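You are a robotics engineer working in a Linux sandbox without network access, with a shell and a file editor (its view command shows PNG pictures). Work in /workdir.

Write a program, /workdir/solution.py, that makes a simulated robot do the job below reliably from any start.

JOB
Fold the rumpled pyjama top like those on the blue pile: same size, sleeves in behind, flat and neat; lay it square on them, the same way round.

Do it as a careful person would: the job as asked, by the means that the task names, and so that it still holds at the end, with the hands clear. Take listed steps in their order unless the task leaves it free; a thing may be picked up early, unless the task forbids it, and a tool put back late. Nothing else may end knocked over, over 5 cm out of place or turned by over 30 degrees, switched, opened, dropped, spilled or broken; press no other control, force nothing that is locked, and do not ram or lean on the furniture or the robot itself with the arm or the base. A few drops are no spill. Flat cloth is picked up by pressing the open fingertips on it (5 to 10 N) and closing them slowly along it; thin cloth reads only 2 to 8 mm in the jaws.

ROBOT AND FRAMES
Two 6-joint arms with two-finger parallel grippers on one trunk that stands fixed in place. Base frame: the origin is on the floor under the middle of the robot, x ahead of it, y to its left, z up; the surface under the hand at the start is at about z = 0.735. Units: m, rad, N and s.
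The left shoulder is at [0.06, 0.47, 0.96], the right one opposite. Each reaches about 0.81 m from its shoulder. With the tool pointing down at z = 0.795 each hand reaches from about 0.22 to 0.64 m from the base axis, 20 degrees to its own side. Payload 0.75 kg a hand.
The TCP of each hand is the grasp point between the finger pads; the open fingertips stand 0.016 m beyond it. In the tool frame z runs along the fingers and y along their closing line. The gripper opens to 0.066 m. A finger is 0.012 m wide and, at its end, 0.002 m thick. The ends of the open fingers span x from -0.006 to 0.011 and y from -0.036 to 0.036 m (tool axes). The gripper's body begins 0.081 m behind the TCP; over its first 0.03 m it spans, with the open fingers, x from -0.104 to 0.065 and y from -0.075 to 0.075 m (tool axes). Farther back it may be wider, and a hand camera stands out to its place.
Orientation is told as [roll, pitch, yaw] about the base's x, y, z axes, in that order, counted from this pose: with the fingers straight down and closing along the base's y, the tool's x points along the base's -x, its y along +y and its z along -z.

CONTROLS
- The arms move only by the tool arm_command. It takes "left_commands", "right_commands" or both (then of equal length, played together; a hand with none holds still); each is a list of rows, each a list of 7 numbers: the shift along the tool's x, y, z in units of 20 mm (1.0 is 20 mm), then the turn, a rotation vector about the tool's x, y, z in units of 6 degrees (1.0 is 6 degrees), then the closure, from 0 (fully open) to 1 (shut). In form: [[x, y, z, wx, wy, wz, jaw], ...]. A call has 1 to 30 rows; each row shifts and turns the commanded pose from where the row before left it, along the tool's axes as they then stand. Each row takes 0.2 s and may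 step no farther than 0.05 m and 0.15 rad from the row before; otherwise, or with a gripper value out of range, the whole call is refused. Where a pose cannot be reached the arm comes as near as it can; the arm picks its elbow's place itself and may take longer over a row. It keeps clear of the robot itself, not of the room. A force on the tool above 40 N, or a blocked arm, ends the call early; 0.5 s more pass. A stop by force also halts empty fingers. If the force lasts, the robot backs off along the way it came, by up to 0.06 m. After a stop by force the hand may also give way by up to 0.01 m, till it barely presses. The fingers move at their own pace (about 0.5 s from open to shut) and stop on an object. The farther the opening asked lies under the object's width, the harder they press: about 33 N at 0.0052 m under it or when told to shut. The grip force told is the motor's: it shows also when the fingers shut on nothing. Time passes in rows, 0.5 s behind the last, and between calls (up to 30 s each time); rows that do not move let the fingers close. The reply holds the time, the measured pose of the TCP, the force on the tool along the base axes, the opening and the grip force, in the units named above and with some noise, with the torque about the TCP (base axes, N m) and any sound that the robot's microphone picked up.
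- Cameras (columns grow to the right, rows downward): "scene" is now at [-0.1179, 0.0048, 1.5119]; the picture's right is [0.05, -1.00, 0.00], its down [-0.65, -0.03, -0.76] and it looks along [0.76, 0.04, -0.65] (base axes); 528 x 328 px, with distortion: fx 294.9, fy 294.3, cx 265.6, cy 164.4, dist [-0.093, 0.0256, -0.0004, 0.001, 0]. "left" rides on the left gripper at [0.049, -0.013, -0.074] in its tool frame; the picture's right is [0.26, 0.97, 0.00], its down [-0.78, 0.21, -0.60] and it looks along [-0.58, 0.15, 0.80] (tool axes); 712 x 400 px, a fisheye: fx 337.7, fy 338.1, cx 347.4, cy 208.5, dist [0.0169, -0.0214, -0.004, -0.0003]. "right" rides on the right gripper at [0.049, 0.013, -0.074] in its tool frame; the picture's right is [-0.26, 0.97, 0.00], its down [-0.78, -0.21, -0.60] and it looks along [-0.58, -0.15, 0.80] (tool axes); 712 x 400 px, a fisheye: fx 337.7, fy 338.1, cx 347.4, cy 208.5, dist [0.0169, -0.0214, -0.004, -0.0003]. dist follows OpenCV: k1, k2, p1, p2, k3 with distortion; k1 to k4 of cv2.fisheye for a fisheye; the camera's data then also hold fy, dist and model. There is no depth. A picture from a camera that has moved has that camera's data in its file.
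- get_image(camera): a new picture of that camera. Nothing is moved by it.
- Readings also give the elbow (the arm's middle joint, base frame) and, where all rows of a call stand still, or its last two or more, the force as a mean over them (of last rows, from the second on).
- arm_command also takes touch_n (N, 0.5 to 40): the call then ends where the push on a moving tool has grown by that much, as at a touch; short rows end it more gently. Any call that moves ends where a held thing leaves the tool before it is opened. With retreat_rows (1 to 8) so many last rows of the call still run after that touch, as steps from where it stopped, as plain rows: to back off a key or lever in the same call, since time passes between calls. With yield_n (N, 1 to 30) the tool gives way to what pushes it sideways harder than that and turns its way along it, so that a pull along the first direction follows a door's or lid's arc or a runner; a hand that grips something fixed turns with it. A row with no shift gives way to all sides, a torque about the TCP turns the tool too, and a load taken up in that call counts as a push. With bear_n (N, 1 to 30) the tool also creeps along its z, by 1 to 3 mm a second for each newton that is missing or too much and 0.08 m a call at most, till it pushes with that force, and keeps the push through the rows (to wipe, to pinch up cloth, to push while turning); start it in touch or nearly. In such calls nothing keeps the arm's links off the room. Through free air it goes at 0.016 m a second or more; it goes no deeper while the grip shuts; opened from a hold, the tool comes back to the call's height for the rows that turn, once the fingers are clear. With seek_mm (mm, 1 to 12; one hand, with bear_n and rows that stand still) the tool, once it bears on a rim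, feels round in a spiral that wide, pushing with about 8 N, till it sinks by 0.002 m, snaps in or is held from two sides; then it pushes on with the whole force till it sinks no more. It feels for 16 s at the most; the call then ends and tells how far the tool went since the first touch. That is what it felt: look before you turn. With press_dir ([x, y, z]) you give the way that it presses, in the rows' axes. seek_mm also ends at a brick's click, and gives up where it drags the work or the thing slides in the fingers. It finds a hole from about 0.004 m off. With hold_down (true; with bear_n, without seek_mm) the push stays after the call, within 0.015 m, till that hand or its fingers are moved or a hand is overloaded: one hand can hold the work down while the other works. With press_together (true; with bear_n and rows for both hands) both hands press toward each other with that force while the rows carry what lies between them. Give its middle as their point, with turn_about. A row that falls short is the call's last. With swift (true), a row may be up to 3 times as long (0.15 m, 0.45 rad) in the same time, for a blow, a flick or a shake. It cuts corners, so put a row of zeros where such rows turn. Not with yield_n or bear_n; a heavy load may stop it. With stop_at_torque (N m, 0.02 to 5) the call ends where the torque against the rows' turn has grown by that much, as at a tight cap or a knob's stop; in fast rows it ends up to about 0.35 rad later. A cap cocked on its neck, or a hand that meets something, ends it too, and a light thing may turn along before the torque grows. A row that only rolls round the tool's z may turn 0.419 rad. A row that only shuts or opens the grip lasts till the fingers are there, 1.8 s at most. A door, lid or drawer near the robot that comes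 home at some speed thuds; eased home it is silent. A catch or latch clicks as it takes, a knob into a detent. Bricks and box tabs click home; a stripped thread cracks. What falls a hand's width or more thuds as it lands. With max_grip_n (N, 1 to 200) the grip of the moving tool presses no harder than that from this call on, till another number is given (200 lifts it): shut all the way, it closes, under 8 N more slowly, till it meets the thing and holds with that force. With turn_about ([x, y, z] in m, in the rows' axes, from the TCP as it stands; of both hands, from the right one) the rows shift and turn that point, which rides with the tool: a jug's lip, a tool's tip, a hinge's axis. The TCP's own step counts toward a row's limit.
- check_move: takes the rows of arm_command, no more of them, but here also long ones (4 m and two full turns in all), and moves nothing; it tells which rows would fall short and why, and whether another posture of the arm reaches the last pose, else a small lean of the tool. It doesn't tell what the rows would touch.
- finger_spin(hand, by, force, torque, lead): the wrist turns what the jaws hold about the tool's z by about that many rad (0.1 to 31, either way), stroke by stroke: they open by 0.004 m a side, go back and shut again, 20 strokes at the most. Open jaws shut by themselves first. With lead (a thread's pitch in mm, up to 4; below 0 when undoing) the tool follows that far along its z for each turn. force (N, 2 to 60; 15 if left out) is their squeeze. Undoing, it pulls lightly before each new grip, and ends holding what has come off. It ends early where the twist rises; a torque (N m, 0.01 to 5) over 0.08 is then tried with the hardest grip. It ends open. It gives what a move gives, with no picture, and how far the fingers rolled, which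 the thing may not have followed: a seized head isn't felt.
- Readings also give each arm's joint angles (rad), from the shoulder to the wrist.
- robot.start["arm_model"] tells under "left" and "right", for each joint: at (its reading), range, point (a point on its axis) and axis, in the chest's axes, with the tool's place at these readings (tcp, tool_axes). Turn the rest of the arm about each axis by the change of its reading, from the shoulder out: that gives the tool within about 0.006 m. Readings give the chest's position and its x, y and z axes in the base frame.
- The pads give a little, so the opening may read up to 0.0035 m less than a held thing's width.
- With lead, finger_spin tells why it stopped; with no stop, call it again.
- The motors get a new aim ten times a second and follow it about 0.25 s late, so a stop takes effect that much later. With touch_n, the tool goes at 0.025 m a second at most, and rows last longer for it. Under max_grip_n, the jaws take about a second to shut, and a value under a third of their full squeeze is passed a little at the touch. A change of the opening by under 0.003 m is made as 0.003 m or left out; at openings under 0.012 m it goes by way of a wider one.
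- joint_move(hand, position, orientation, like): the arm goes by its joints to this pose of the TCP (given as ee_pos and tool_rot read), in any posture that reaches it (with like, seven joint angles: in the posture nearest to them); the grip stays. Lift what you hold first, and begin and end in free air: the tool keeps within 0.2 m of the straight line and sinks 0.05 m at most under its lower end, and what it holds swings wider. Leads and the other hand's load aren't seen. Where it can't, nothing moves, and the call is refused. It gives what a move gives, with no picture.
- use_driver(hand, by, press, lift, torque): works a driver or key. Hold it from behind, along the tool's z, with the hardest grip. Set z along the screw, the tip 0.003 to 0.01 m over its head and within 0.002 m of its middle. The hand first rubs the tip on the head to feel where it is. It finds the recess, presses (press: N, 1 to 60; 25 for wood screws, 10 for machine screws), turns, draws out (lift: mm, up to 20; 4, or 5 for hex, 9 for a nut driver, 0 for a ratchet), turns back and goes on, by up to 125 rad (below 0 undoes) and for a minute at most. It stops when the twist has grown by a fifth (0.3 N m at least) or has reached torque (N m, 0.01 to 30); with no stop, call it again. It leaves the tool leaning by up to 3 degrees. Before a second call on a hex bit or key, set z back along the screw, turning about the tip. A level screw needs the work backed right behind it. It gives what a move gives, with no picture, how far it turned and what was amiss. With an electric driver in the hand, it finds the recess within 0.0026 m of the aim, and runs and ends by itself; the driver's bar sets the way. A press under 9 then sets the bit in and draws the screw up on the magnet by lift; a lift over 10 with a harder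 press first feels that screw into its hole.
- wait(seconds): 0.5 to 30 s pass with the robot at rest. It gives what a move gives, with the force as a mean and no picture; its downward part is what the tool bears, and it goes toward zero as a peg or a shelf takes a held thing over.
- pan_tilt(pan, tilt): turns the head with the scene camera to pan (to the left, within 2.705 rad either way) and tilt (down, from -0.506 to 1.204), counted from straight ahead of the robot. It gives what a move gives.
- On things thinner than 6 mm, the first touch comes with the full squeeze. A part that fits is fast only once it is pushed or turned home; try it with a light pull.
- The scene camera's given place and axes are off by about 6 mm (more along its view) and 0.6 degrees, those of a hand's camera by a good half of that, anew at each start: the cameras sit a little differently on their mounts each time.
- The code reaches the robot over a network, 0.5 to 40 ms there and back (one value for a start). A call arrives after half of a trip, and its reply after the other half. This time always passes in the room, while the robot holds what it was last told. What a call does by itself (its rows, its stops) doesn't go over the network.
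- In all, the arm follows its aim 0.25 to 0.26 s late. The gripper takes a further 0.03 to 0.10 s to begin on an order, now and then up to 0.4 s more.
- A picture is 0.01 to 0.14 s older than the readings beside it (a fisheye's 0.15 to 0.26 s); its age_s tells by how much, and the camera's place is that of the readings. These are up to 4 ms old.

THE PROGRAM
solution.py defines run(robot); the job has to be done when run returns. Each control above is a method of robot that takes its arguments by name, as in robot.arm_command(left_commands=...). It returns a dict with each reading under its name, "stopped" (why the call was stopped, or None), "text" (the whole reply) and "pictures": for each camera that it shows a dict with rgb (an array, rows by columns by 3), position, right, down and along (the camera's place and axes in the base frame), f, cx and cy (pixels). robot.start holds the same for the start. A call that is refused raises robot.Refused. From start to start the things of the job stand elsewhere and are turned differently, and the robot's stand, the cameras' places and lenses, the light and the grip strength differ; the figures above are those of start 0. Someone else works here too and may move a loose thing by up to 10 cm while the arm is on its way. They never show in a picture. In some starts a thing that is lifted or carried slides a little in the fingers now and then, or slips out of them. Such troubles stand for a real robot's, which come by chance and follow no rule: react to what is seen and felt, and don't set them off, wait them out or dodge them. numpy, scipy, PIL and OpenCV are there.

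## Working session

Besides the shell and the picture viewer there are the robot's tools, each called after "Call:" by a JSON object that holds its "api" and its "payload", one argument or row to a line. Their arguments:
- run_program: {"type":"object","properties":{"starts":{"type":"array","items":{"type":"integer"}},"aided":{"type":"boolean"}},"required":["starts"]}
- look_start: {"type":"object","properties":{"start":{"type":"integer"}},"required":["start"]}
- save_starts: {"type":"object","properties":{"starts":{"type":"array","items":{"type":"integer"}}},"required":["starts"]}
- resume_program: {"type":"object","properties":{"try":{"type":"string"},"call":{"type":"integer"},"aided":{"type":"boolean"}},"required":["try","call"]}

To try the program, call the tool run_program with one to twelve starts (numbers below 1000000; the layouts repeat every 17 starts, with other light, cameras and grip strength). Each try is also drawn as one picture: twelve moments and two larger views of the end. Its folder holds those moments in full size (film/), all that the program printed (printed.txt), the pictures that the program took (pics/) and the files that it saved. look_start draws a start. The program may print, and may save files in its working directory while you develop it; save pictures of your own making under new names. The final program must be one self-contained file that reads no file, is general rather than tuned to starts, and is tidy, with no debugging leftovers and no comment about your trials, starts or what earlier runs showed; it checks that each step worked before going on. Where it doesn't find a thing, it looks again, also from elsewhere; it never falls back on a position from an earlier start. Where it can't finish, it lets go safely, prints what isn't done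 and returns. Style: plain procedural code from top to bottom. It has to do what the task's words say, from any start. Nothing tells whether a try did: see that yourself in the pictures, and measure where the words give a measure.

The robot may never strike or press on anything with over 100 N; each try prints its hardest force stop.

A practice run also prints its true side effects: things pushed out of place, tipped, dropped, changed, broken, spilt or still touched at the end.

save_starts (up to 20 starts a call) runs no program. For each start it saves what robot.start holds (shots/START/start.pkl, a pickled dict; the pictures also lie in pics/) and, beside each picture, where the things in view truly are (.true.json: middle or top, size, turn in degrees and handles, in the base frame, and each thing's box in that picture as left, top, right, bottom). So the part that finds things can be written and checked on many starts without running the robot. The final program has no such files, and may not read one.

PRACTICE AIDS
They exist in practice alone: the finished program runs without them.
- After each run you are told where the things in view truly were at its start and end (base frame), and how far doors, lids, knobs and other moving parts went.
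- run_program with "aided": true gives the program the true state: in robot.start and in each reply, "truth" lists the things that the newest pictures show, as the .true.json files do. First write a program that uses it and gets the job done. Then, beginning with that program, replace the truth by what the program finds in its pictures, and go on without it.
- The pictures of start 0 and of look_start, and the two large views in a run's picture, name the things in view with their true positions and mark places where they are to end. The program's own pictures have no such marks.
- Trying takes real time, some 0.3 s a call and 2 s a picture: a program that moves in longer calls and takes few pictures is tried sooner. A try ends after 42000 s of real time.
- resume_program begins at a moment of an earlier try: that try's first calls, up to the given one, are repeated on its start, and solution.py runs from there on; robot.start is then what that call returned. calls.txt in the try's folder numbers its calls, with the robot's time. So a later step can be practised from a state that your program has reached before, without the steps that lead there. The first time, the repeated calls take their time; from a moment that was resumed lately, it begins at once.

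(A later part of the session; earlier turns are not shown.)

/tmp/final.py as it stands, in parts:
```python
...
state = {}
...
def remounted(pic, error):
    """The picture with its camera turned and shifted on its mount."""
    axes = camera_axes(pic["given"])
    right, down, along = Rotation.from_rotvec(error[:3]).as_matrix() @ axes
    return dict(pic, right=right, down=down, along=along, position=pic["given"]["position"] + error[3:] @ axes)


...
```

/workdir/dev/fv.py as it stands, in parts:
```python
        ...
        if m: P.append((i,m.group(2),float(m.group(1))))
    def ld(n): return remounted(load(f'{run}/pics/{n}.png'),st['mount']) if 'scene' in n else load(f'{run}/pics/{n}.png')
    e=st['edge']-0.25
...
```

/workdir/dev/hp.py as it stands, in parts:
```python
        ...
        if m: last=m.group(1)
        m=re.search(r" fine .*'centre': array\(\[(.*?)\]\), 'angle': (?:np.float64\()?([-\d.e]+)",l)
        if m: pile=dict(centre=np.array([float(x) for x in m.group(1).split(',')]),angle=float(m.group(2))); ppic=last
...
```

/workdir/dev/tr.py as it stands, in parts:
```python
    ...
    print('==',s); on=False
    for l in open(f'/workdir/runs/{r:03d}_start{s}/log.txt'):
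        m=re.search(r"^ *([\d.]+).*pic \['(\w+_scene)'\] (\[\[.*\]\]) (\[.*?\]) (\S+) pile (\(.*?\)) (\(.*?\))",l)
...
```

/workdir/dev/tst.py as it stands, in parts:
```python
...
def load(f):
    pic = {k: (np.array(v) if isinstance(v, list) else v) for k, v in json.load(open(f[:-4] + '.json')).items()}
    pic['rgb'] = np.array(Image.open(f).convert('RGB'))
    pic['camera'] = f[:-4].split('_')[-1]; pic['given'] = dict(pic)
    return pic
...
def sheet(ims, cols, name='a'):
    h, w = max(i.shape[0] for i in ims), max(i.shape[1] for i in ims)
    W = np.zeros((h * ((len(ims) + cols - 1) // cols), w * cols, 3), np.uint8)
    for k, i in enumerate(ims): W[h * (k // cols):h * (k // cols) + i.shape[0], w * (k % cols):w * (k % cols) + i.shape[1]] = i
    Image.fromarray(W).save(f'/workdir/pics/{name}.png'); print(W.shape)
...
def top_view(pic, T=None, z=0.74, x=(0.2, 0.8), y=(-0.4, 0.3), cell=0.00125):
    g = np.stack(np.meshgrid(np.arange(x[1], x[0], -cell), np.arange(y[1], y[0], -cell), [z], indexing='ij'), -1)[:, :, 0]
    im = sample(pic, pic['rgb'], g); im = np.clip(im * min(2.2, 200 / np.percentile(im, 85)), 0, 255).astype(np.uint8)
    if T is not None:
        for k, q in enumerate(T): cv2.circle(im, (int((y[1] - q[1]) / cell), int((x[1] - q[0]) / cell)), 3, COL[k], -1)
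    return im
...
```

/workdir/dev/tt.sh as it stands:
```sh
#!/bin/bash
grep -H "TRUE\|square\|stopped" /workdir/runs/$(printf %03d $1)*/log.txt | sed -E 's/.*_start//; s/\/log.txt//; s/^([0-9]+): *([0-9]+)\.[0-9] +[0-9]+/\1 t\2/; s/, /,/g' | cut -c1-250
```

View /workdir/pics/b1.png

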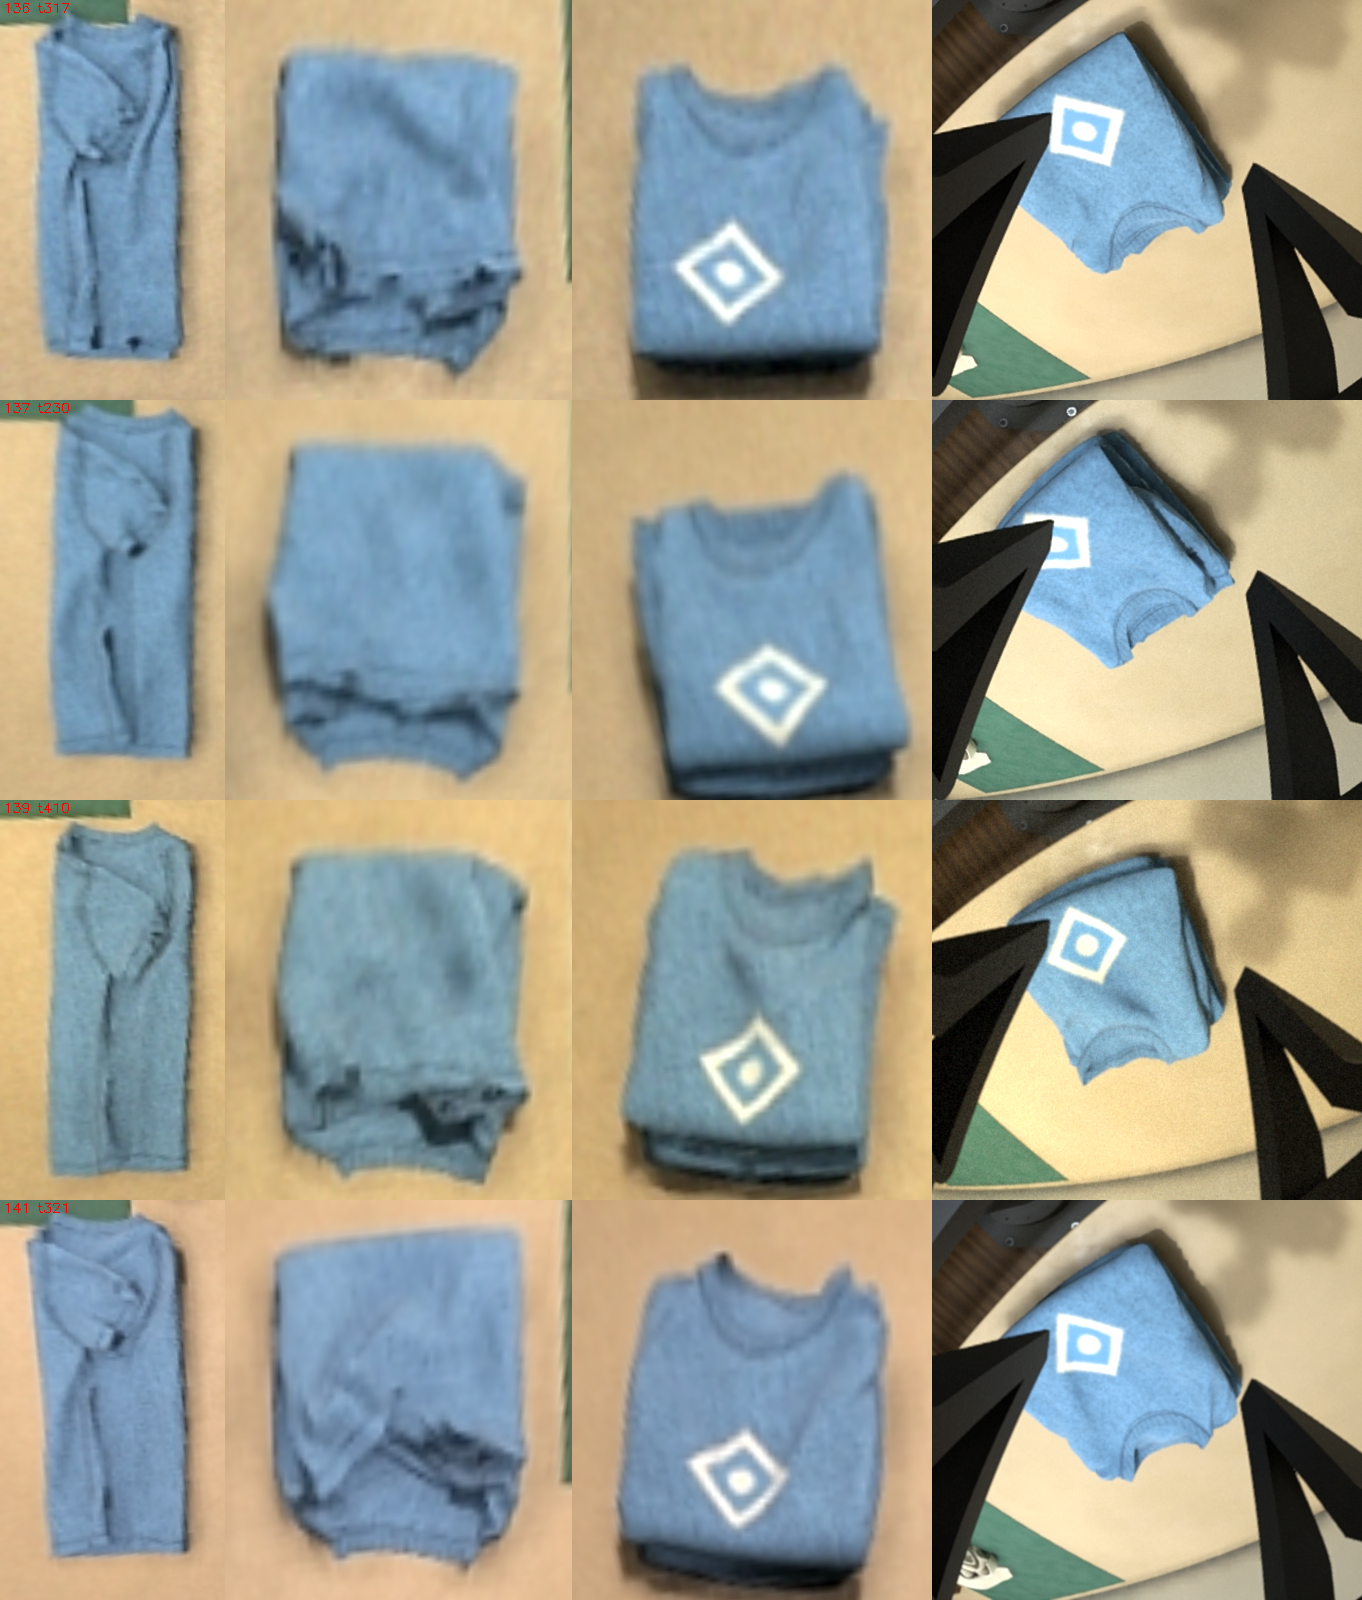

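View /workdir/pics/b2.png

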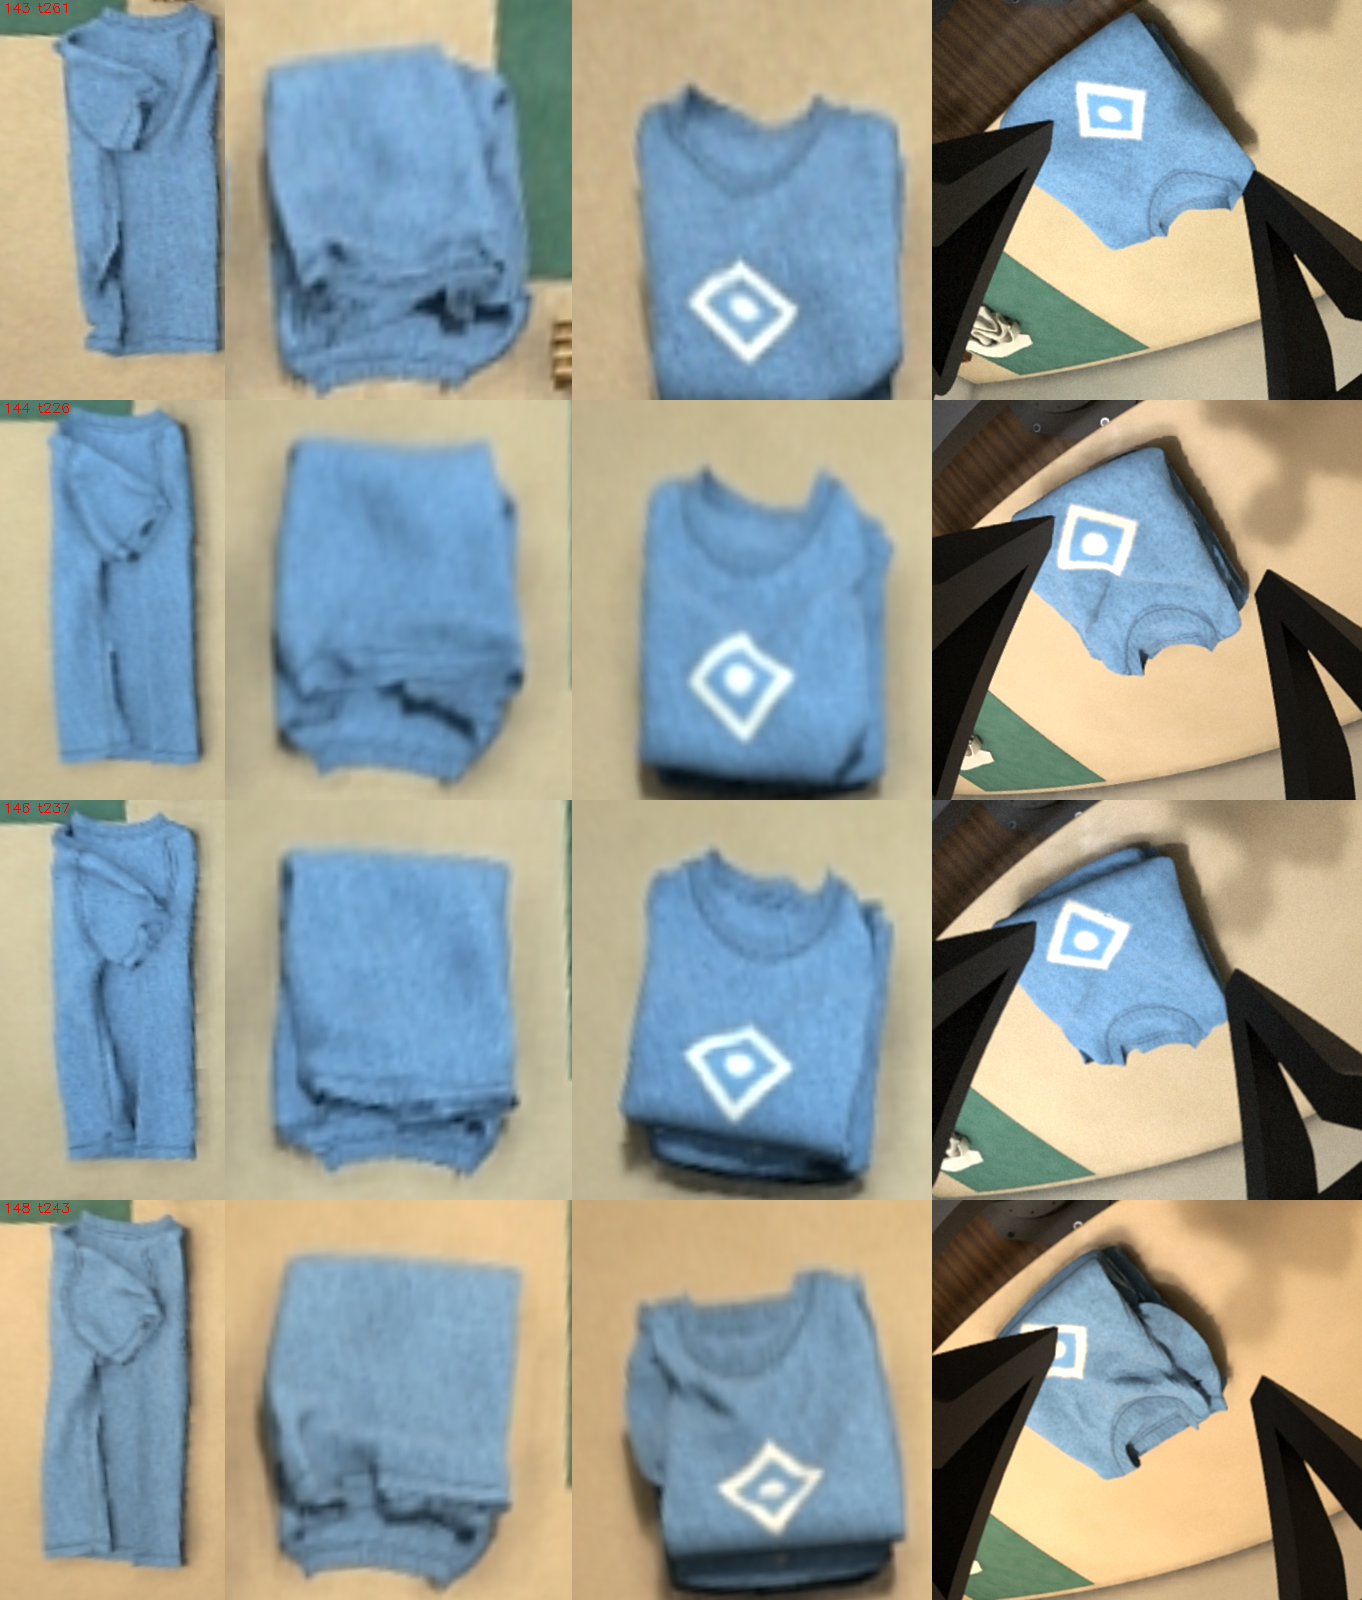

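View /workdir/pics/b3.png

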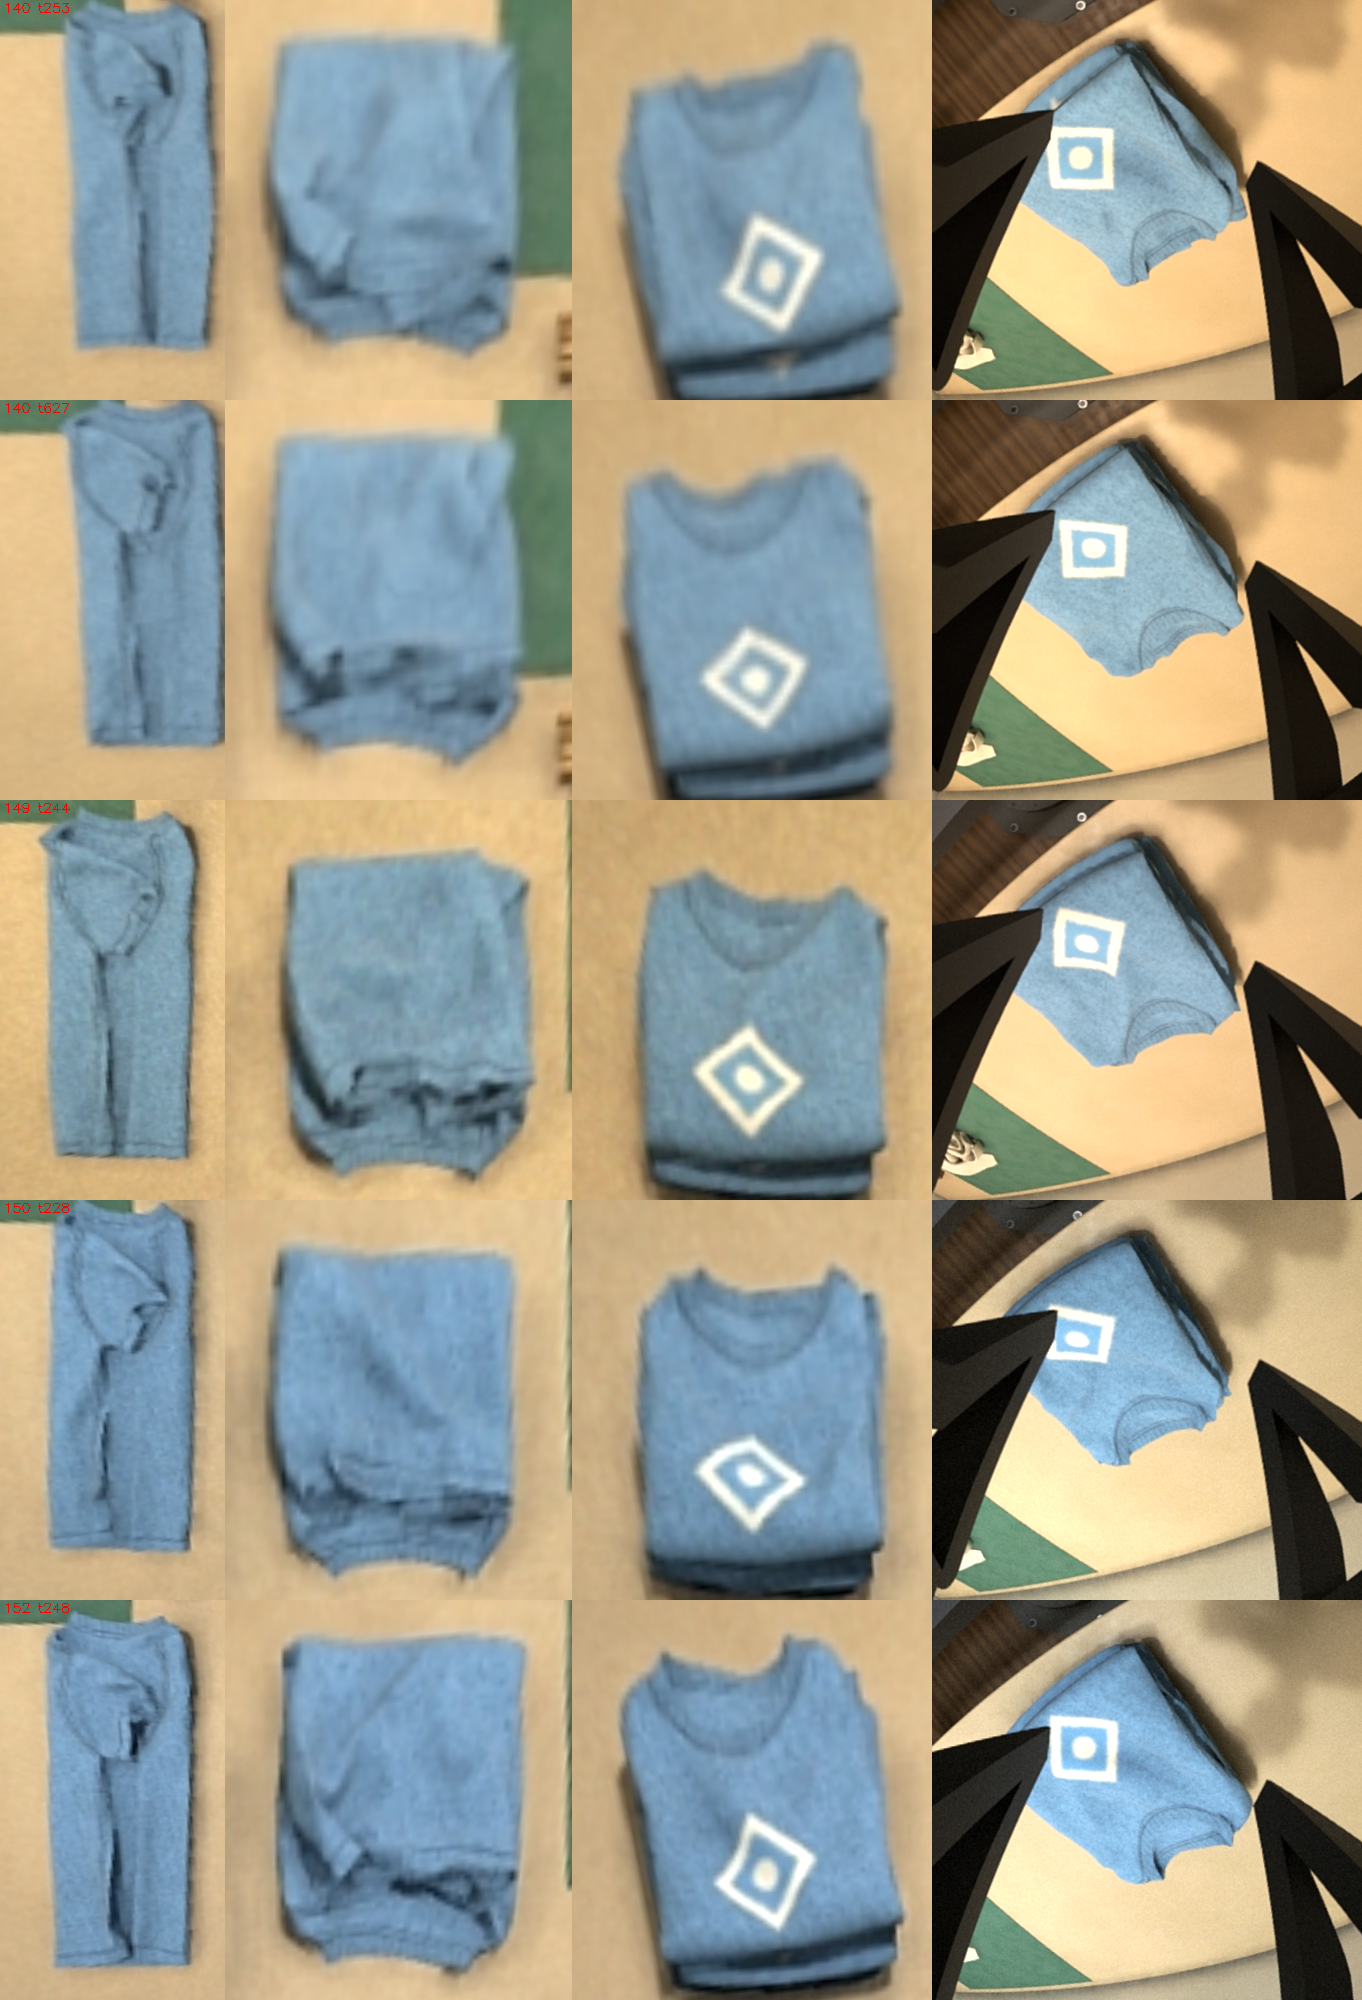

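```bash
cd /workdir/dev; python3 - <<'EOF'
import pickle
for s in (137,150):
    st=pickle.load(open(f'/workdir/runs/049_start{s}/state.pkl','rb'))
    print(st['truth']); print(st['true_pile'])
EOF
python3 -c "
import json,glob
d=json.load(open(sorted(glob.glob('/workdir/shots/0/pics/*scene.true.json'))[0]))
for t in (d if isinstance(d,list) else d.get('things',d)):
    if 'pyj' in str(t): print(t)
"; cat ../runs/049_start150/printed.txt
```

```text
{'name': 'rumpled pyjama top', 'centre': [0.534, 0.41, 0.79], 'corners': [[0.426, 0.343, 0.797], [0.618, 0.31, 0.782], [0.652, 0.482, 0.779], [0.471, 0.513, 0.795]], 'top_z': 0.818, 'own_corners': [[0.631, 0.434, 0.782], [0.627, 0.375, 0.787], [0.543, 0.454, 0.79], [0.548, 0.341, 0.793]], 'lies_open': 0.25, 'neck': [0.625, 0.382, 0.789]}
[{'name': 'folded pyjama top', 'centre': [0.546, 0.411, 0.766], 'size': [0.189, 0.229, 0.021], 'yaw': -102.0, 'tilt': 0, 'foot_top_z': [0.756, 0.777]}, {'name': 'folded pyjama top', 'centre': [0.556, 0.41, 0.745], 'size': [0.189, 0.229, 0.021], 'yaw': -104.0, 'tilt': 0, 'foot_top_z': [0.733, 0.757]}]
{'name': 'rumpled pyjama top', 'centre': [0.553, 0.388, 0.789], 'corners': [[0.448, 0.458, 0.784], [0.481, 0.289, 0.802], [0.665, 0.311, 0.786], [0.632, 0.496, 0.773]], 'top_z': 0.819, 'own_corners': [[0.632, 0.444, 0.791], [0.654, 0.374, 0.787], [0.564, 0.439, 0.785], [0.587, 0.332, 0.793]], 'lies_open': 0.26, 'neck': [0.656, 0.407, 0.786]}
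[{'name': 'folded pyjama top', 'centre': [0.558, 0.385, 0.766], 'size': [0.189, 0.229, 0.021], 'yaw': -82.0, 'tilt': 0, 'foot_top_z': [0.756, 0.777]}, {'name': 'folded pyjama top', 'centre': [0.569, 0.395, 0.745], 'size': [0.189, 0.229, 0.021], 'yaw': -84.0, 'tilt': 0, 'foot_top_z': [0.733, 0.757]}]
{'name': 'rumpled pyjama top', 'centre': [0.494, 0.036, 0.757], 'corners': [[0.384, 0.057, 0.75], [0.465, -0.055, 0.751], [0.605, 0.029, 0.745], [0.482, 0.164, 0.74]], 'top_z': 0.8, 'own_corners': [[0.439, 0.031, 0.738], [0.5, 0.04, 0.737], [0.504, -0.034, 0.736], [0.492, 0.159, 0.737]], 'lies_open': 0.22, 'neck': [0.549, 0.053, 0.737], 'box': [228, 199, 297, 253]}
{'name': 'folded pyjama top', 'centre': [0.391, 0.321, 0.766], 'size': [0.189, 0.229, 0.021], 'yaw': -93.0, 'tilt': 0, 'foot_top_z': [0.756, 0.777], 'box': [134, 214, 211, 279]}
{'name': 'folded pyjama top', 'centre': [0.401, 0.321, 0.745], 'size': [0.189, 0.229, 0.021], 'yaw': -95.0, 'tilt': 0, 'foot_top_z': [0.733, 0.757], 'box': [136, 226, 211, 281]}
```

View /workdir/runs/049_start137/film.png

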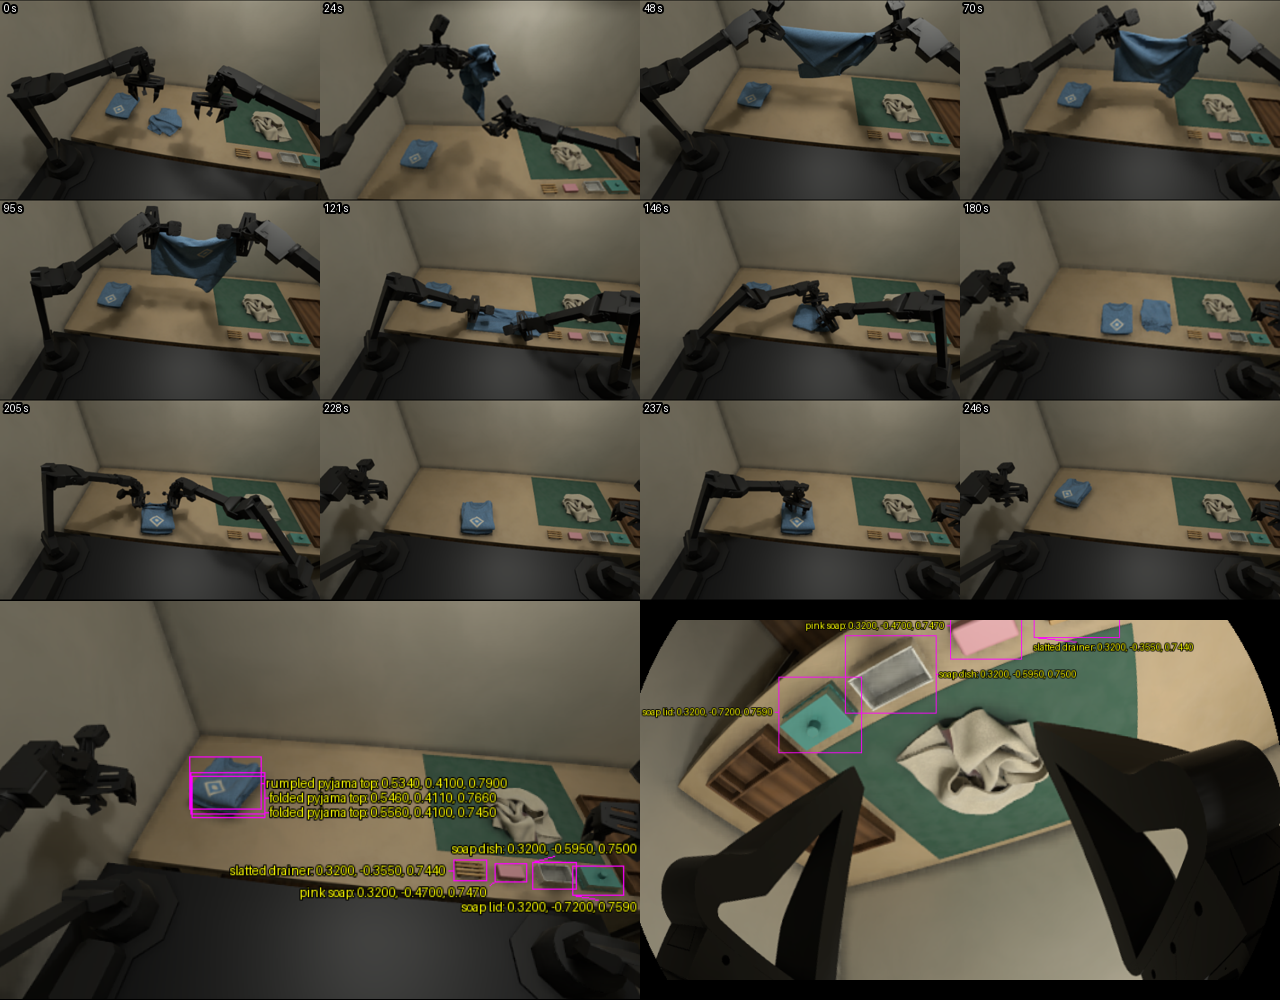

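```bash
cd /workdir/dev; cat > st.py <<'EOF'
# st.py RUN : hem and nape relative to the hands through the stacking
import re,sys,glob,numpy as np
for r in sys.argv[1:]:
  for run in sorted(glob.glob(f'/workdir/runs/{int(r):03d}_start*')):
    pos={}; rows=[]; on=False; P=[]
    for l in open(run+'/log.txt'):
        for m in re.finditer(r' ([lr])\[([^\]]*)\] e\[',l): pos[m.group(1)]=np.array([float(x) for x in m.group(2).split()])
        m=re.search(r"pic \['(\w+_scene)'\](.*)",l)
        if m:
            nums=[float(x) for x in re.findall(r'-?\d+\.?\d*',m.group(2).split('pile')[0])]
            if len(nums)>=15: P.append((np.array(nums[:15]).reshape(5,3),(pos['l']+pos['r'])/2))
        if '< find_packet' in l: table=P[-1]
        if '< lift_packet' in l: scoop=P[-1]
        if re.search(r'\d over ',l): held=P[-1]; hang=P[-2]
        if 'TRUE wiped' in l: wiped=P[-1]
        if re.search(r'\d square ',l):
            sm=P[-1]
            def f(T,h,s): return f"hem {s*(T[:2,0].mean()-h[0])*1000:4.0f}/{(T[:2,2].mean()-h[2])*1000:3.0f} nape {s*(T[4,0]-h[0])*1000:4.0f}/{(T[4,2]-h[2])*1000:3.0f} cuff {s*(T[2:4,0].mean()-h[0])*1000:4.0f}"
            print(run[23:],'T',f(table[0],scoop[1],-1),'|S',f(*scoop,-1),'|H',f(*held,1),'|W',f(wiped[0],held[1],1),'|E',f(sm[0],held[1],1))
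EOF
python3 st.py 49 48 47
```

```text
136 T hem   48/-53 nape   83/-72 cuff  -12 |S hem   -1/ -2 nape   26/-14 cuff  -33 |H hem   -1/ -4 nape  -17/  3 cuff  -42 |W hem   31/-24 nape   49/-24 cuff  -43 |E hem   31/-23 nape   49/-29 cuff  -43
137 T hem   43/-68 nape   76/-79 cuff  -14 |S hem    4/ -5 nape   24/-14 cuff  -28 |H hem    2/ -1 nape  -14/ -9 cuff  -39 |W hem   35/-29 nape   37/-26 cuff  -40 |E hem   35/-29 nape   37/-25 cuff  -41
139 T hem   51/-55 nape   81/-76 cuff  -19 |S hem    2/ 18 nape   18/-20 cuff  -36 |H hem    5/ 20 nape  -20/ -8 cuff  -32 |W hem   49/-20 nape   42/-17 cuff  -33 |E hem   50/-22 nape   47/-25 cuff  -33
140 T hem   60/-66 nape   78/-70 cuff  -12 |S hem   14/  6 nape   18/-20 cuff  -35 |H hem   -8/  7 nape  -13/-14 cuff  -23 |W hem   56/-27 nape   61/-23 cuff  -22 |E hem   57/-30 nape   64/-26 cuff  -22
140 T hem   49/-58 nape   77/-70 cuff  -14 |S hem    6/ 12 nape   19/-25 cuff  -31 |H hem    1/ 14 nape  -15/-12 cuff  -19 |W hem   48/-21 nape   60/-25 cuff  -19 |E hem   49/-25 nape   62/-29 cuff  -18
141 T hem   44/-60 nape   86/-77 cuff   -8 |S hem   -4/  0 nape   17/-25 cuff  -26 |H hem    6/ -0 nape  -18/ -3 cuff  -45 |W hem   29/-28 nape   47/-35 cuff  -44 |E hem   29/-29 nape   48/-37 cuff  -44
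143 T hem   45/-53 nape   82/-72 cuff    4 |S hem   -2/  8 nape   22/-18 cuff  -15 |H hem   10/  0 nape   -7/ -6 cuff  -19 |W hem   33/-29 nape   51/-33 cuff  -18 |E hem   33/-29 nape   51/-34 cuff  -18
144 T hem   34/-58 nape   79/-73 cuff  -19 |S hem   -7/  7 nape   24/-19 cuff  -33 |H hem   14/  6 nape  -18/  6 cuff  -39 |W hem   35/-28 nape   50/-32 cuff  -40 |E hem   36/-28 nape   50/-37 cuff  -40
146 T hem   56/-74 nape   87/-79 cuff   -3 |S hem   18/ -7 nape   42/-18 cuff  -27 |H hem   -2/  5 nape  -25/ -4 cuff  -39 |W hem   40/-24 nape   49/-17 cuff  -38 |E hem   40/-24 nape   50/-18 cuff  -38
148 T hem   32/-64 nape   73/-77 cuff  -28 |S hem    1/ -2 nape   26/-19 cuff  -38 |H hem    3/  2 nape  -20/ -6 cuff  -46 |W hem   34/-32 nape   40/-21 cuff  -47 |E hem   34/-33 nape   41/-22 cuff  -46
149 T hem   56/-63 nape   82/-75 cuff   -1 |S hem   11/  6 nape   28/-12 cuff  -24 |H hem    5/ 12 nape  -19/  1 cuff  -30 |W hem   45/-26 nape   46/-24 cuff  -31 |E hem   46/-28 nape   49/-26 cuff  -30
150 T hem   49/-64 nape   80/-74 cuff  -12 |S hem    2/  8 nape   21/-15 cuff  -29 |H hem    5/  9 nape  -15/ -7 cuff  -32 |W hem   39/-25 nape   49/-22 cuff  -32 |E hem   40/-25 nape   50/-25 cuff  -32
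152 T hem   22/-67 nape   66/-79 cuff  -24 |S hem   -9/  4 nape    4/-17 cuff  -26 |H hem    2/  5 nape  -14/ -8 cuff  -28 |W hem   36/-25 nape   48/-19 cuff  -26 |E hem   36/-25 nape   54/-27 cuff  -26
120 T hem   35/-81 nape   84/-92 cuff   -3 |S hem   -3/-15 nape   21/-16 cuff  -22 |H hem    8/-15 nape   -6/-10 cuff  -35 |W hem   18/-33 nape   49/-38 cuff  -37 |E hem   18/-33 nape   49/-38 cuff  -37
122 T hem   26/-64 nape   79/-76 cuff  -27 |S hem  -11/ -5 nape   19/-21 cuff  -38 |H hem    5/ -8 nape  -15/ -9 cuff  -48 |W hem   21/-25 nape   40/ -8 cuff  -48 |E hem   21/-26 nape   51/-31 cuff  -47
124 T hem   46/-64 nape   79/-77 cuff   -6 |S hem   -3/  5 nape   36/-10 cuff  -23 |H hem   11/  1 nape  -18/ -6 cuff  -48 |W hem   29/-28 nape   45/-25 cuff  -48 |E hem   29/-29 nape   47/-33 cuff  -48
126 T hem   27/-66 nape   87/-80 cuff    6 |S hem  -15/ -6 nape   24/-14 cuff  -22 |H hem   -3/-27 nape   -9/ -8 cuff   11 |W hem    0/-29 nape   67/-41 cuff   11 |E hem    0/-29 nape   69/-44 cuff   11
134 T hem   29/-65 nape   83/-78 cuff   -2 |S hem  -10/ -8 nape   16/-12 cuff  -27 |H hem   -6/-18 nape  -14/-10 cuff  -31 |W hem    2/-24 nape    6/ -2 cuff  -32 |E hem    2/-25 nape   46/-36 cuff  -31
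106 T hem   42/-66 nape   72/-75 cuff  -16 |S hem    5/  3 nape   27/ -2 cuff  -28 |H hem    8/  7 nape   -9/  5 cuff  -29 |W hem   42/-23 nape   47/-30 cuff  -29 |E hem   42/-26 nape   48/-33 cuff  -28
86 T hem   33/-66 nape   74/-77 cuff  -29 |S hem    3/ -9 nape   27/ -3 cuff  -41 |H hem    2/ -6 nape  -10/ -2 cuff  -58 |W hem   25/-28 nape   41/-24 cuff  -59 |E hem   25/-28 nape   42/-26 cuff  -59
94 T hem   49/-59 nape   90/-75 cuff   -4 |S hem   -4/  8 nape   21/-23 cuff  -28 |H hem   12/  7 nape  -18/ -8 cuff  -29 |W hem   40/-30 nape   46/-23 cuff  -28 |E hem   40/-30 nape   54/-26 cuff  -28
96 T hem   34/-71 nape   72/-78 cuff  -16 |S hem    2/ -3 nape   22/-25 cuff  -36 |H hem    3/  4 nape  -14/ -8 cuff  -38 |W hem   37/-30 nape   46/-20 cuff  -38 |E hem   37/-30 nape   47/-19 cuff  -38
```

```bash
cd /workdir/dev; mkdir -p old/v18; cp p*_*.py old/v18/; grep -H "[0-9] over " ../runs/049*/log.txt | sed -E 's/.*runs\///; s/\/log.txt//; s/, /,/g' | cut -c1-170; grep -B5 -A6 "stopped in row 8" ../runs/049_start152/log.txt | cut -c1-520; ./tt.sh 49 | grep "^139\|^143\|^144" | cut -c1-200
```

```text
049_start136: 283.9  4303 over 0.014 -0.005 [[0,0,0,0,0,0,0],[0,0,0,6,12,16,18],[0,0,0,0,0,0,0],[0,1,2,0,0,0,0]]
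049_start136: 290.6  4424 over 0.0 -0.008 [[0,0,0,0,0,0,0],[0,2,0,2,6,7,8],[0,0,0,0,0,0,0],[4,6,9,4,2,0,0]]
049_start137: 205.1  3367 over -0.003 0.001 [[0,0,0,0,0,0,0],[0,3,2,3,0,0,0],[0,0,0,0,0,0,0],[0,7,3,0,0,0,0]]
049_start139: 383.5  4978 over 0.005 0.0 [[0,0,0,0,0,0,0],[0,0,0,0,3,6,7],[0,0,0,0,0,0,0],[0,0,0,0,0,0,0]]
049_start140: 226.8  3797 over 0.002 0.009 [[4,0,0,0,0,0,0],[0,3,8,9,7,5,2],[0,0,0,0,0,1,2],[2,2,3,0,0,0,0]]
049_start140: 601.1  6946 over 0.003 0.005 [[0,0,0,0,0,0,0],[4,0,7,7,6,4,2],[0,0,0,0,0,0,0],[0,2,1,0,0,0,0]]
049_start141: 286.6  4200 over -0.022 -0.012 [[0,0,0,0,0,0,0],[0,0,0,0,0,0,0],[0,0,0,0,0,0,0],[21,22,21,14,7,2,0]]
049_start141: 295.2  4393 over -0.002 -0.002 [[0,0,0,0,0,0,0],[0,0,2,6,8,8,10],[0,0,0,0,0,0,0],[7,12,13,10,6,2,0]]
049_start143: 218.3  3674 over 0.019 0.002 [[0,0,0,0,0,0,0],[12,13,18,20,18,20,19],[0,0,0,0,0,0,0],[0,0,0,0,0,0,0]]
049_start143: 226.9  3881 over 0.013 -0.0 [[0,0,0,0,0,0,0],[0,14,15,15,14,14,13],[0,0,0,0,0,0,0],[0,0,0,0,0,0,0]]
049_start143: 235.4  4061 over 0.006 0.001 [[0,0,0,0,0,0,0],[0,12,13,13,10,8,5],[0,0,0,0,0,0,0],[0,1,2,1,0,0,0]]
049_start144: 200.3  2991 over 0.001 0.003 [[0,0,0,0,0,0,0],[0,0,0,0,0,2,4],[0,0,0,0,0,0,0],[0,2,0,0,0,0,0]]
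049_start146: 210.7  3338 over 0.01 0.004 [[0,0,0,0,0,0,0],[4,0,0,5,10,12,8],[0,0,0,0,0,0,0],[0,1,0,0,0,0,0]]
049_start148: 218.6  3320 over -0.008 -0.004 [[0,0,0,0,0,0,0],[0,1,8,11,5,0,0],[0,0,0,0,0,1,1],[9,11,9,3,0,0,0]]
049_start149: 218.3  3354 over -0.002 0.007 [[0,0,0,3,0,0,0],[0,0,2,4,0,0,0],[0,0,0,0,0,0,0],[0,3,1,0,0,0,0]]
049_start150: 201.4  3088 over -0.003 0.006 [[0,0,0,0,0,0,0],[0,0,0,0,0,0,0],[0,0,0,0,0,0,0],[0,6,4,0,0,0,0]]
049_start152: 214.0  3600 over 0.012 -0.014 [[0,0,0,0,0,0,0],[0,0,9,10,10,12,14],[0,0,0,0,0,0,0],[0,0,0,0,0,0,0]]
049_start152: 222.3  3939 over 0.003 0.0 [[0,0,0,2,0,0,0],[0,10,3,4,3,3,2],[0,0,0,0,0,0,0],[0,0,0,0,0,0,0]]
 187.6  2661 < find_again (<pic>, {pic:<pic>, mask:<(380, 581)>, print:<(380, 581)>, hidden:<(380, 581)>, z:0.743}, [ 0.364 -0.078]) -> [-0.003  0.003]
 187.6  2663   #122 pic ['141_right'] [[0.374, -0.111, 0.745], [0.367, -0.173, 0.752], [0.432, -0.117, 0.749], [0.401, -0.204, 0.74]] [0.326, -0.15, 0.737] 0.27
 187.6  2663 < find_again (<pic>, {pic:<pic>, mask:<(380, 581)>, print:<(380, 581)>, hidden:<(380, 581)>, z:0.743}, [ 0.361 -0.204]) -> [-0.005  0.004]
 189.1  2686   #123 3  l[ 0.356 -0.068  0.758] e[ 0. -1.  1.] F[0. 0. 4.] w65.6 q4=-0.1 r[ 0.351 -0.209  0.758] e[ 0. -1.  1.] F[-1. -1. 11.] w65.6 q4=-0.0
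 192.6  2780   #124 14  l[ 0.389 -0.073  0.754] e[ 3. -4.  4.] F[-0. -0.  9.] w4.8 q4=-0.4
 194.6  2843   #125 14  r[ 0.351 -0.209  0.758] e[-30.  -3.   8.] F[ 4. -1. -1.] w51.8 q4=-0.1 !! stopped in row 8 (right hand): the force on the tool passed its limit at 51 N (the readings are from after the stop); the commanded pose is now the measured one
 196.3  2900   #126 1  r[ 0.348 -0.206  0.759] e[-3.  3.  1.] F[2. 0. 4.] w8.3 q4=-0.1
 197.6  2939   #127 1  l[ 0.39  -0.077  0.765] e[ 4. -7.  9.] F[  6. -11.  -8.] w14.7 q4=-0.4
 199.1  2990   #128 5  l[ 0.372 -0.085  0.767] e[  6. -10.  10.] F[-10.  19.   4.] w65.6 q4=-0.1
 202.7  3120   #129 14  l[ 0.403 -0.099  0.755] e[  7. -21.   6.] F[-2.  2. 12.] w9.3 q4=-0.4
 202.7  3120 < pinch ({left:{spot:[ 0.409 -0.105], yaw:1.551, lean:[ 0.196 -0.184], out:[-1.    0.02], dip:0.200, opening:0.066, cost:0.032, inner:[ 0.407 -0.087], scoop:0 -> True
 202.7  3121   #130 pic ['150_scene'] [[0.404, -0.109, 0.758], [0.356, -0.171, 0.759], [0.437, -0.135, 0.753], [0.377, -0.204, 0.738]] [0.37, -0.138, 0.741] 0.23 pile (0.389, 0.086, 0.766, 7.0) (0.401, 0.096, 0.745, 4.0)
139 t387 TRUE wiped centre [-7,0,14] top 48 corners [[-104,-77,18],[-90,97,17],[78,-102,7],[106,67,11]] neck [87,-33,22] hem [90,31,18] [95,-38,20] 0.25
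139 t406 square [-0.005 -0.003] 0.0 [[12,2,4,14,24,19,20],[-8,-5,0,1,3,8,7],[-1,0,1,0,-1,-2,0],[0,0,1,0,0,0,4]]
139 t412 TRUE laid centre [-7,0,14] top 43 corners [[-104,-77,19],[-90,97,18],[78,-102,7],[107,68,6]] neck [92,-31,14] hem [90,30,18] [97,-39,15] 0.25
139 t424 TRUE end centre [-6,3,13] top 38 corners [[-97,-78,17],[-91,102,15],[78,-104,7],[108,68,8]] neck [92,-28,12] hem [89,35,16] [97,-40,11] 0.25
143 t239 TRUE wiped centre [-14,3,14] top 37 corners [[-117,89,1],[-92,-89,18],[79,-84,14],[86,104,19]] neck [96,23,6] hem [76,61,11] [81,-31,9] 0.27
143 t258 square [-0.005  0.022] 0.0 [[10,9,15,2,0,4,14],[19,18,16,13,10,10,7],[0,-1,-1,-2,-2,-4,-2],[-4,2,2,1,-1,-2,-4]]
143 t264 TRUE laid centre [-14,3,14] top 37 corners [[-117,89,1],[-92,-89,18],[81,-83,14],[87,103,19]] neck [96,23,5] hem [76,61,11] [81,-30,8] 0.27
143 t277 TRUE end centre [-12,8,13] top 45 corners [[-115,91,3],[-88,-80,32],[83,-79,20],[88,109,7]] neck [98,30,1] hem [78,67,9] [80,-28,6] 0.27
144 t204 TRUE wiped centre [-19,5,17] top 51 corners [[-116,-54,25],[-93,99,6],[56,-98,4],[92,70,7]] neck [90,-8,6] hem [76,29,10] [73,-28,10] 0.24
144 t223 square [-0.005  0.016] 0.0 [[8,6,-8,-4,6,12,10],[-6,-2,0,2,4,4,6],[-4,-2,-4,-2,-2,0,0],[0,2,2,0,0,2,-4]]
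144 t228 TRUE laid centre [-18,5,16] top 45 corners [[-116,-54,25],[-93,99,6],[56,-98,3],[91,77,21]] neck [90,-7,1] hem [77,29,10] [74,-28,9] 0.24
144 t241 TRUE end centre [-18,7,15] top 43 corners [[-121,-40,21],[-94,100,5],[57,-98,1],[91,81,18]] neck [90,-3,1] hem [78,33,9] [74,-25,10] 0.25
```

```bash
cd /workdir/dev; grep -H " widths \| excess \| radius " ../runs/049*/log.txt | sed -E 's/.*runs\/049_//; s/\/log.txt//; s/np.float64//g; s/([0-9]\.[0-9]{3})[0-9]+/\1/g; s/: +[0-9.]+ +[0-9]+//' | paste - - - | sed -E 's/\tstart[0-9]+//g' | cut -c1-200; cat > sz.py <<'EOF'
# sz.py RUN START... : collar end before fold_side, held, strip, packet after hem-over
from tst import *
ims=[]; r=int(sys.argv[1])
for s in sys.argv[2:]:
    run=f'/workdir/runs/{r:03d}_start{s}'; st=pickle.load(open(run+'/state.pkl','rb')); last=None; got={}; after=False
    for l in open(run+'/log.txt'):
        m=re.search(r"pic \['(\w+_scene)'\](.*)",l)
        if m:
            nums=[float(x) for x in re.findall(r'-?\d+\.?\d*',m.group(2).split('pile')[0])]
            last=(m.group(1),np.array(nums[:15]).reshape(5,3) if len(nums)>=15 else last[1])
            if after: got[3]=last; after=False
        if ' radius ' in l: got[0]=last
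        if ' excess ' in l: got[1]=last
        if ' widths ' in l: got[2]=last
        if '< fold_hem_over' in l: after=True
    for k in range(4):
        n,T=got[k]; p=remounted(load(f'{run}/pics/{n}.png'),st['mount']); c=T[4]
        im=top_view(p,T,x=(c[0]-0.115,c[0]+(0.26 if k==0 else 0.135)),y=(c[1]-0.04,c[1]+(0.44 if k==0 else 0.28)),cell=0.0015 if k==0 else 0.001).copy(); cv2.putText(im,s,(3,12),0,0.45,(255,0,0)); ims.append(im)
sheet(ims,4)
EOF
python3 sz.py 49 136 139 144 146 148 150
```

```text
start136 radius {'left': (0.028), 'right': (0.087)} excess 0.004 widths [0.17  0.17  0.174 0.172 0.166] [0.085 0.087]
start137 radius {'left': (0.028), 'right': (0.111)} excess 7.191e-05 widths [0.168 0.172 0.17  0.172 0.164] [0.08  0.088]
start139 radius {'left': (0.032), 'right': (0.109)} excess -0.001 widths [0.17  0.166 0.17  0.168 0.168] [0.099 0.073]
start140 radius {'left': (0.027), 'right': (0.109)} excess 0.012 widths [0.174 0.173 0.171 0.17  0.158] [0.087 0.087]
start140 radius {'left': (0.017), 'right': (0.105)} excess 0.008 widths [0.18  0.176 0.172 0.17  0.166] [0.084 0.097]
start141 radius {'left': (0.026), 'right': (0.105)} excess 0.008 widths [0.179 0.177 0.172 0.171 0.165] [0.096 0.084]
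start143 radius {'left': (0.003), 'right': (0.098)} excess 0.013 widths [0.188 0.18  0.178 0.172 0.16 ] [0.081 0.105]
start144 radius {'left': (0.038), 'right': (0.109)} excess 0.008 widths [0.166 0.172 0.174 0.172 0.17 ] [0.086 0.082]
start146 radius {'left': (0.029), 'right': (0.115)} excess 0.008 widths [0.176 0.17  0.168 0.168 0.154] [0.095 0.083]
start148 radius {'left': (0.032), 'right': (0.103)} excess 0.003 widths [0.164 0.168 0.169 0.174 0.168] [0.074 0.09 ]
start149 radius {'left': (0.021), 'right': (0.103)} excess 4.458e-05 widths [0.178 0.174 0.176 0.172 0.164] [0.086 0.092]
start150 radius {'left': (0.028), 'right': (0.105)} excess 0.006 widths [0.17  0.17  0.174 0.172 0.17 ] [0.088 0.082]
start152 radius {'left': (0.037), 'right': (0.110)} excess 0.006 widths [0.174 0.176 0.174 0.168 0.162] [0.089 0.087]
(1506, 1284, 3)
```

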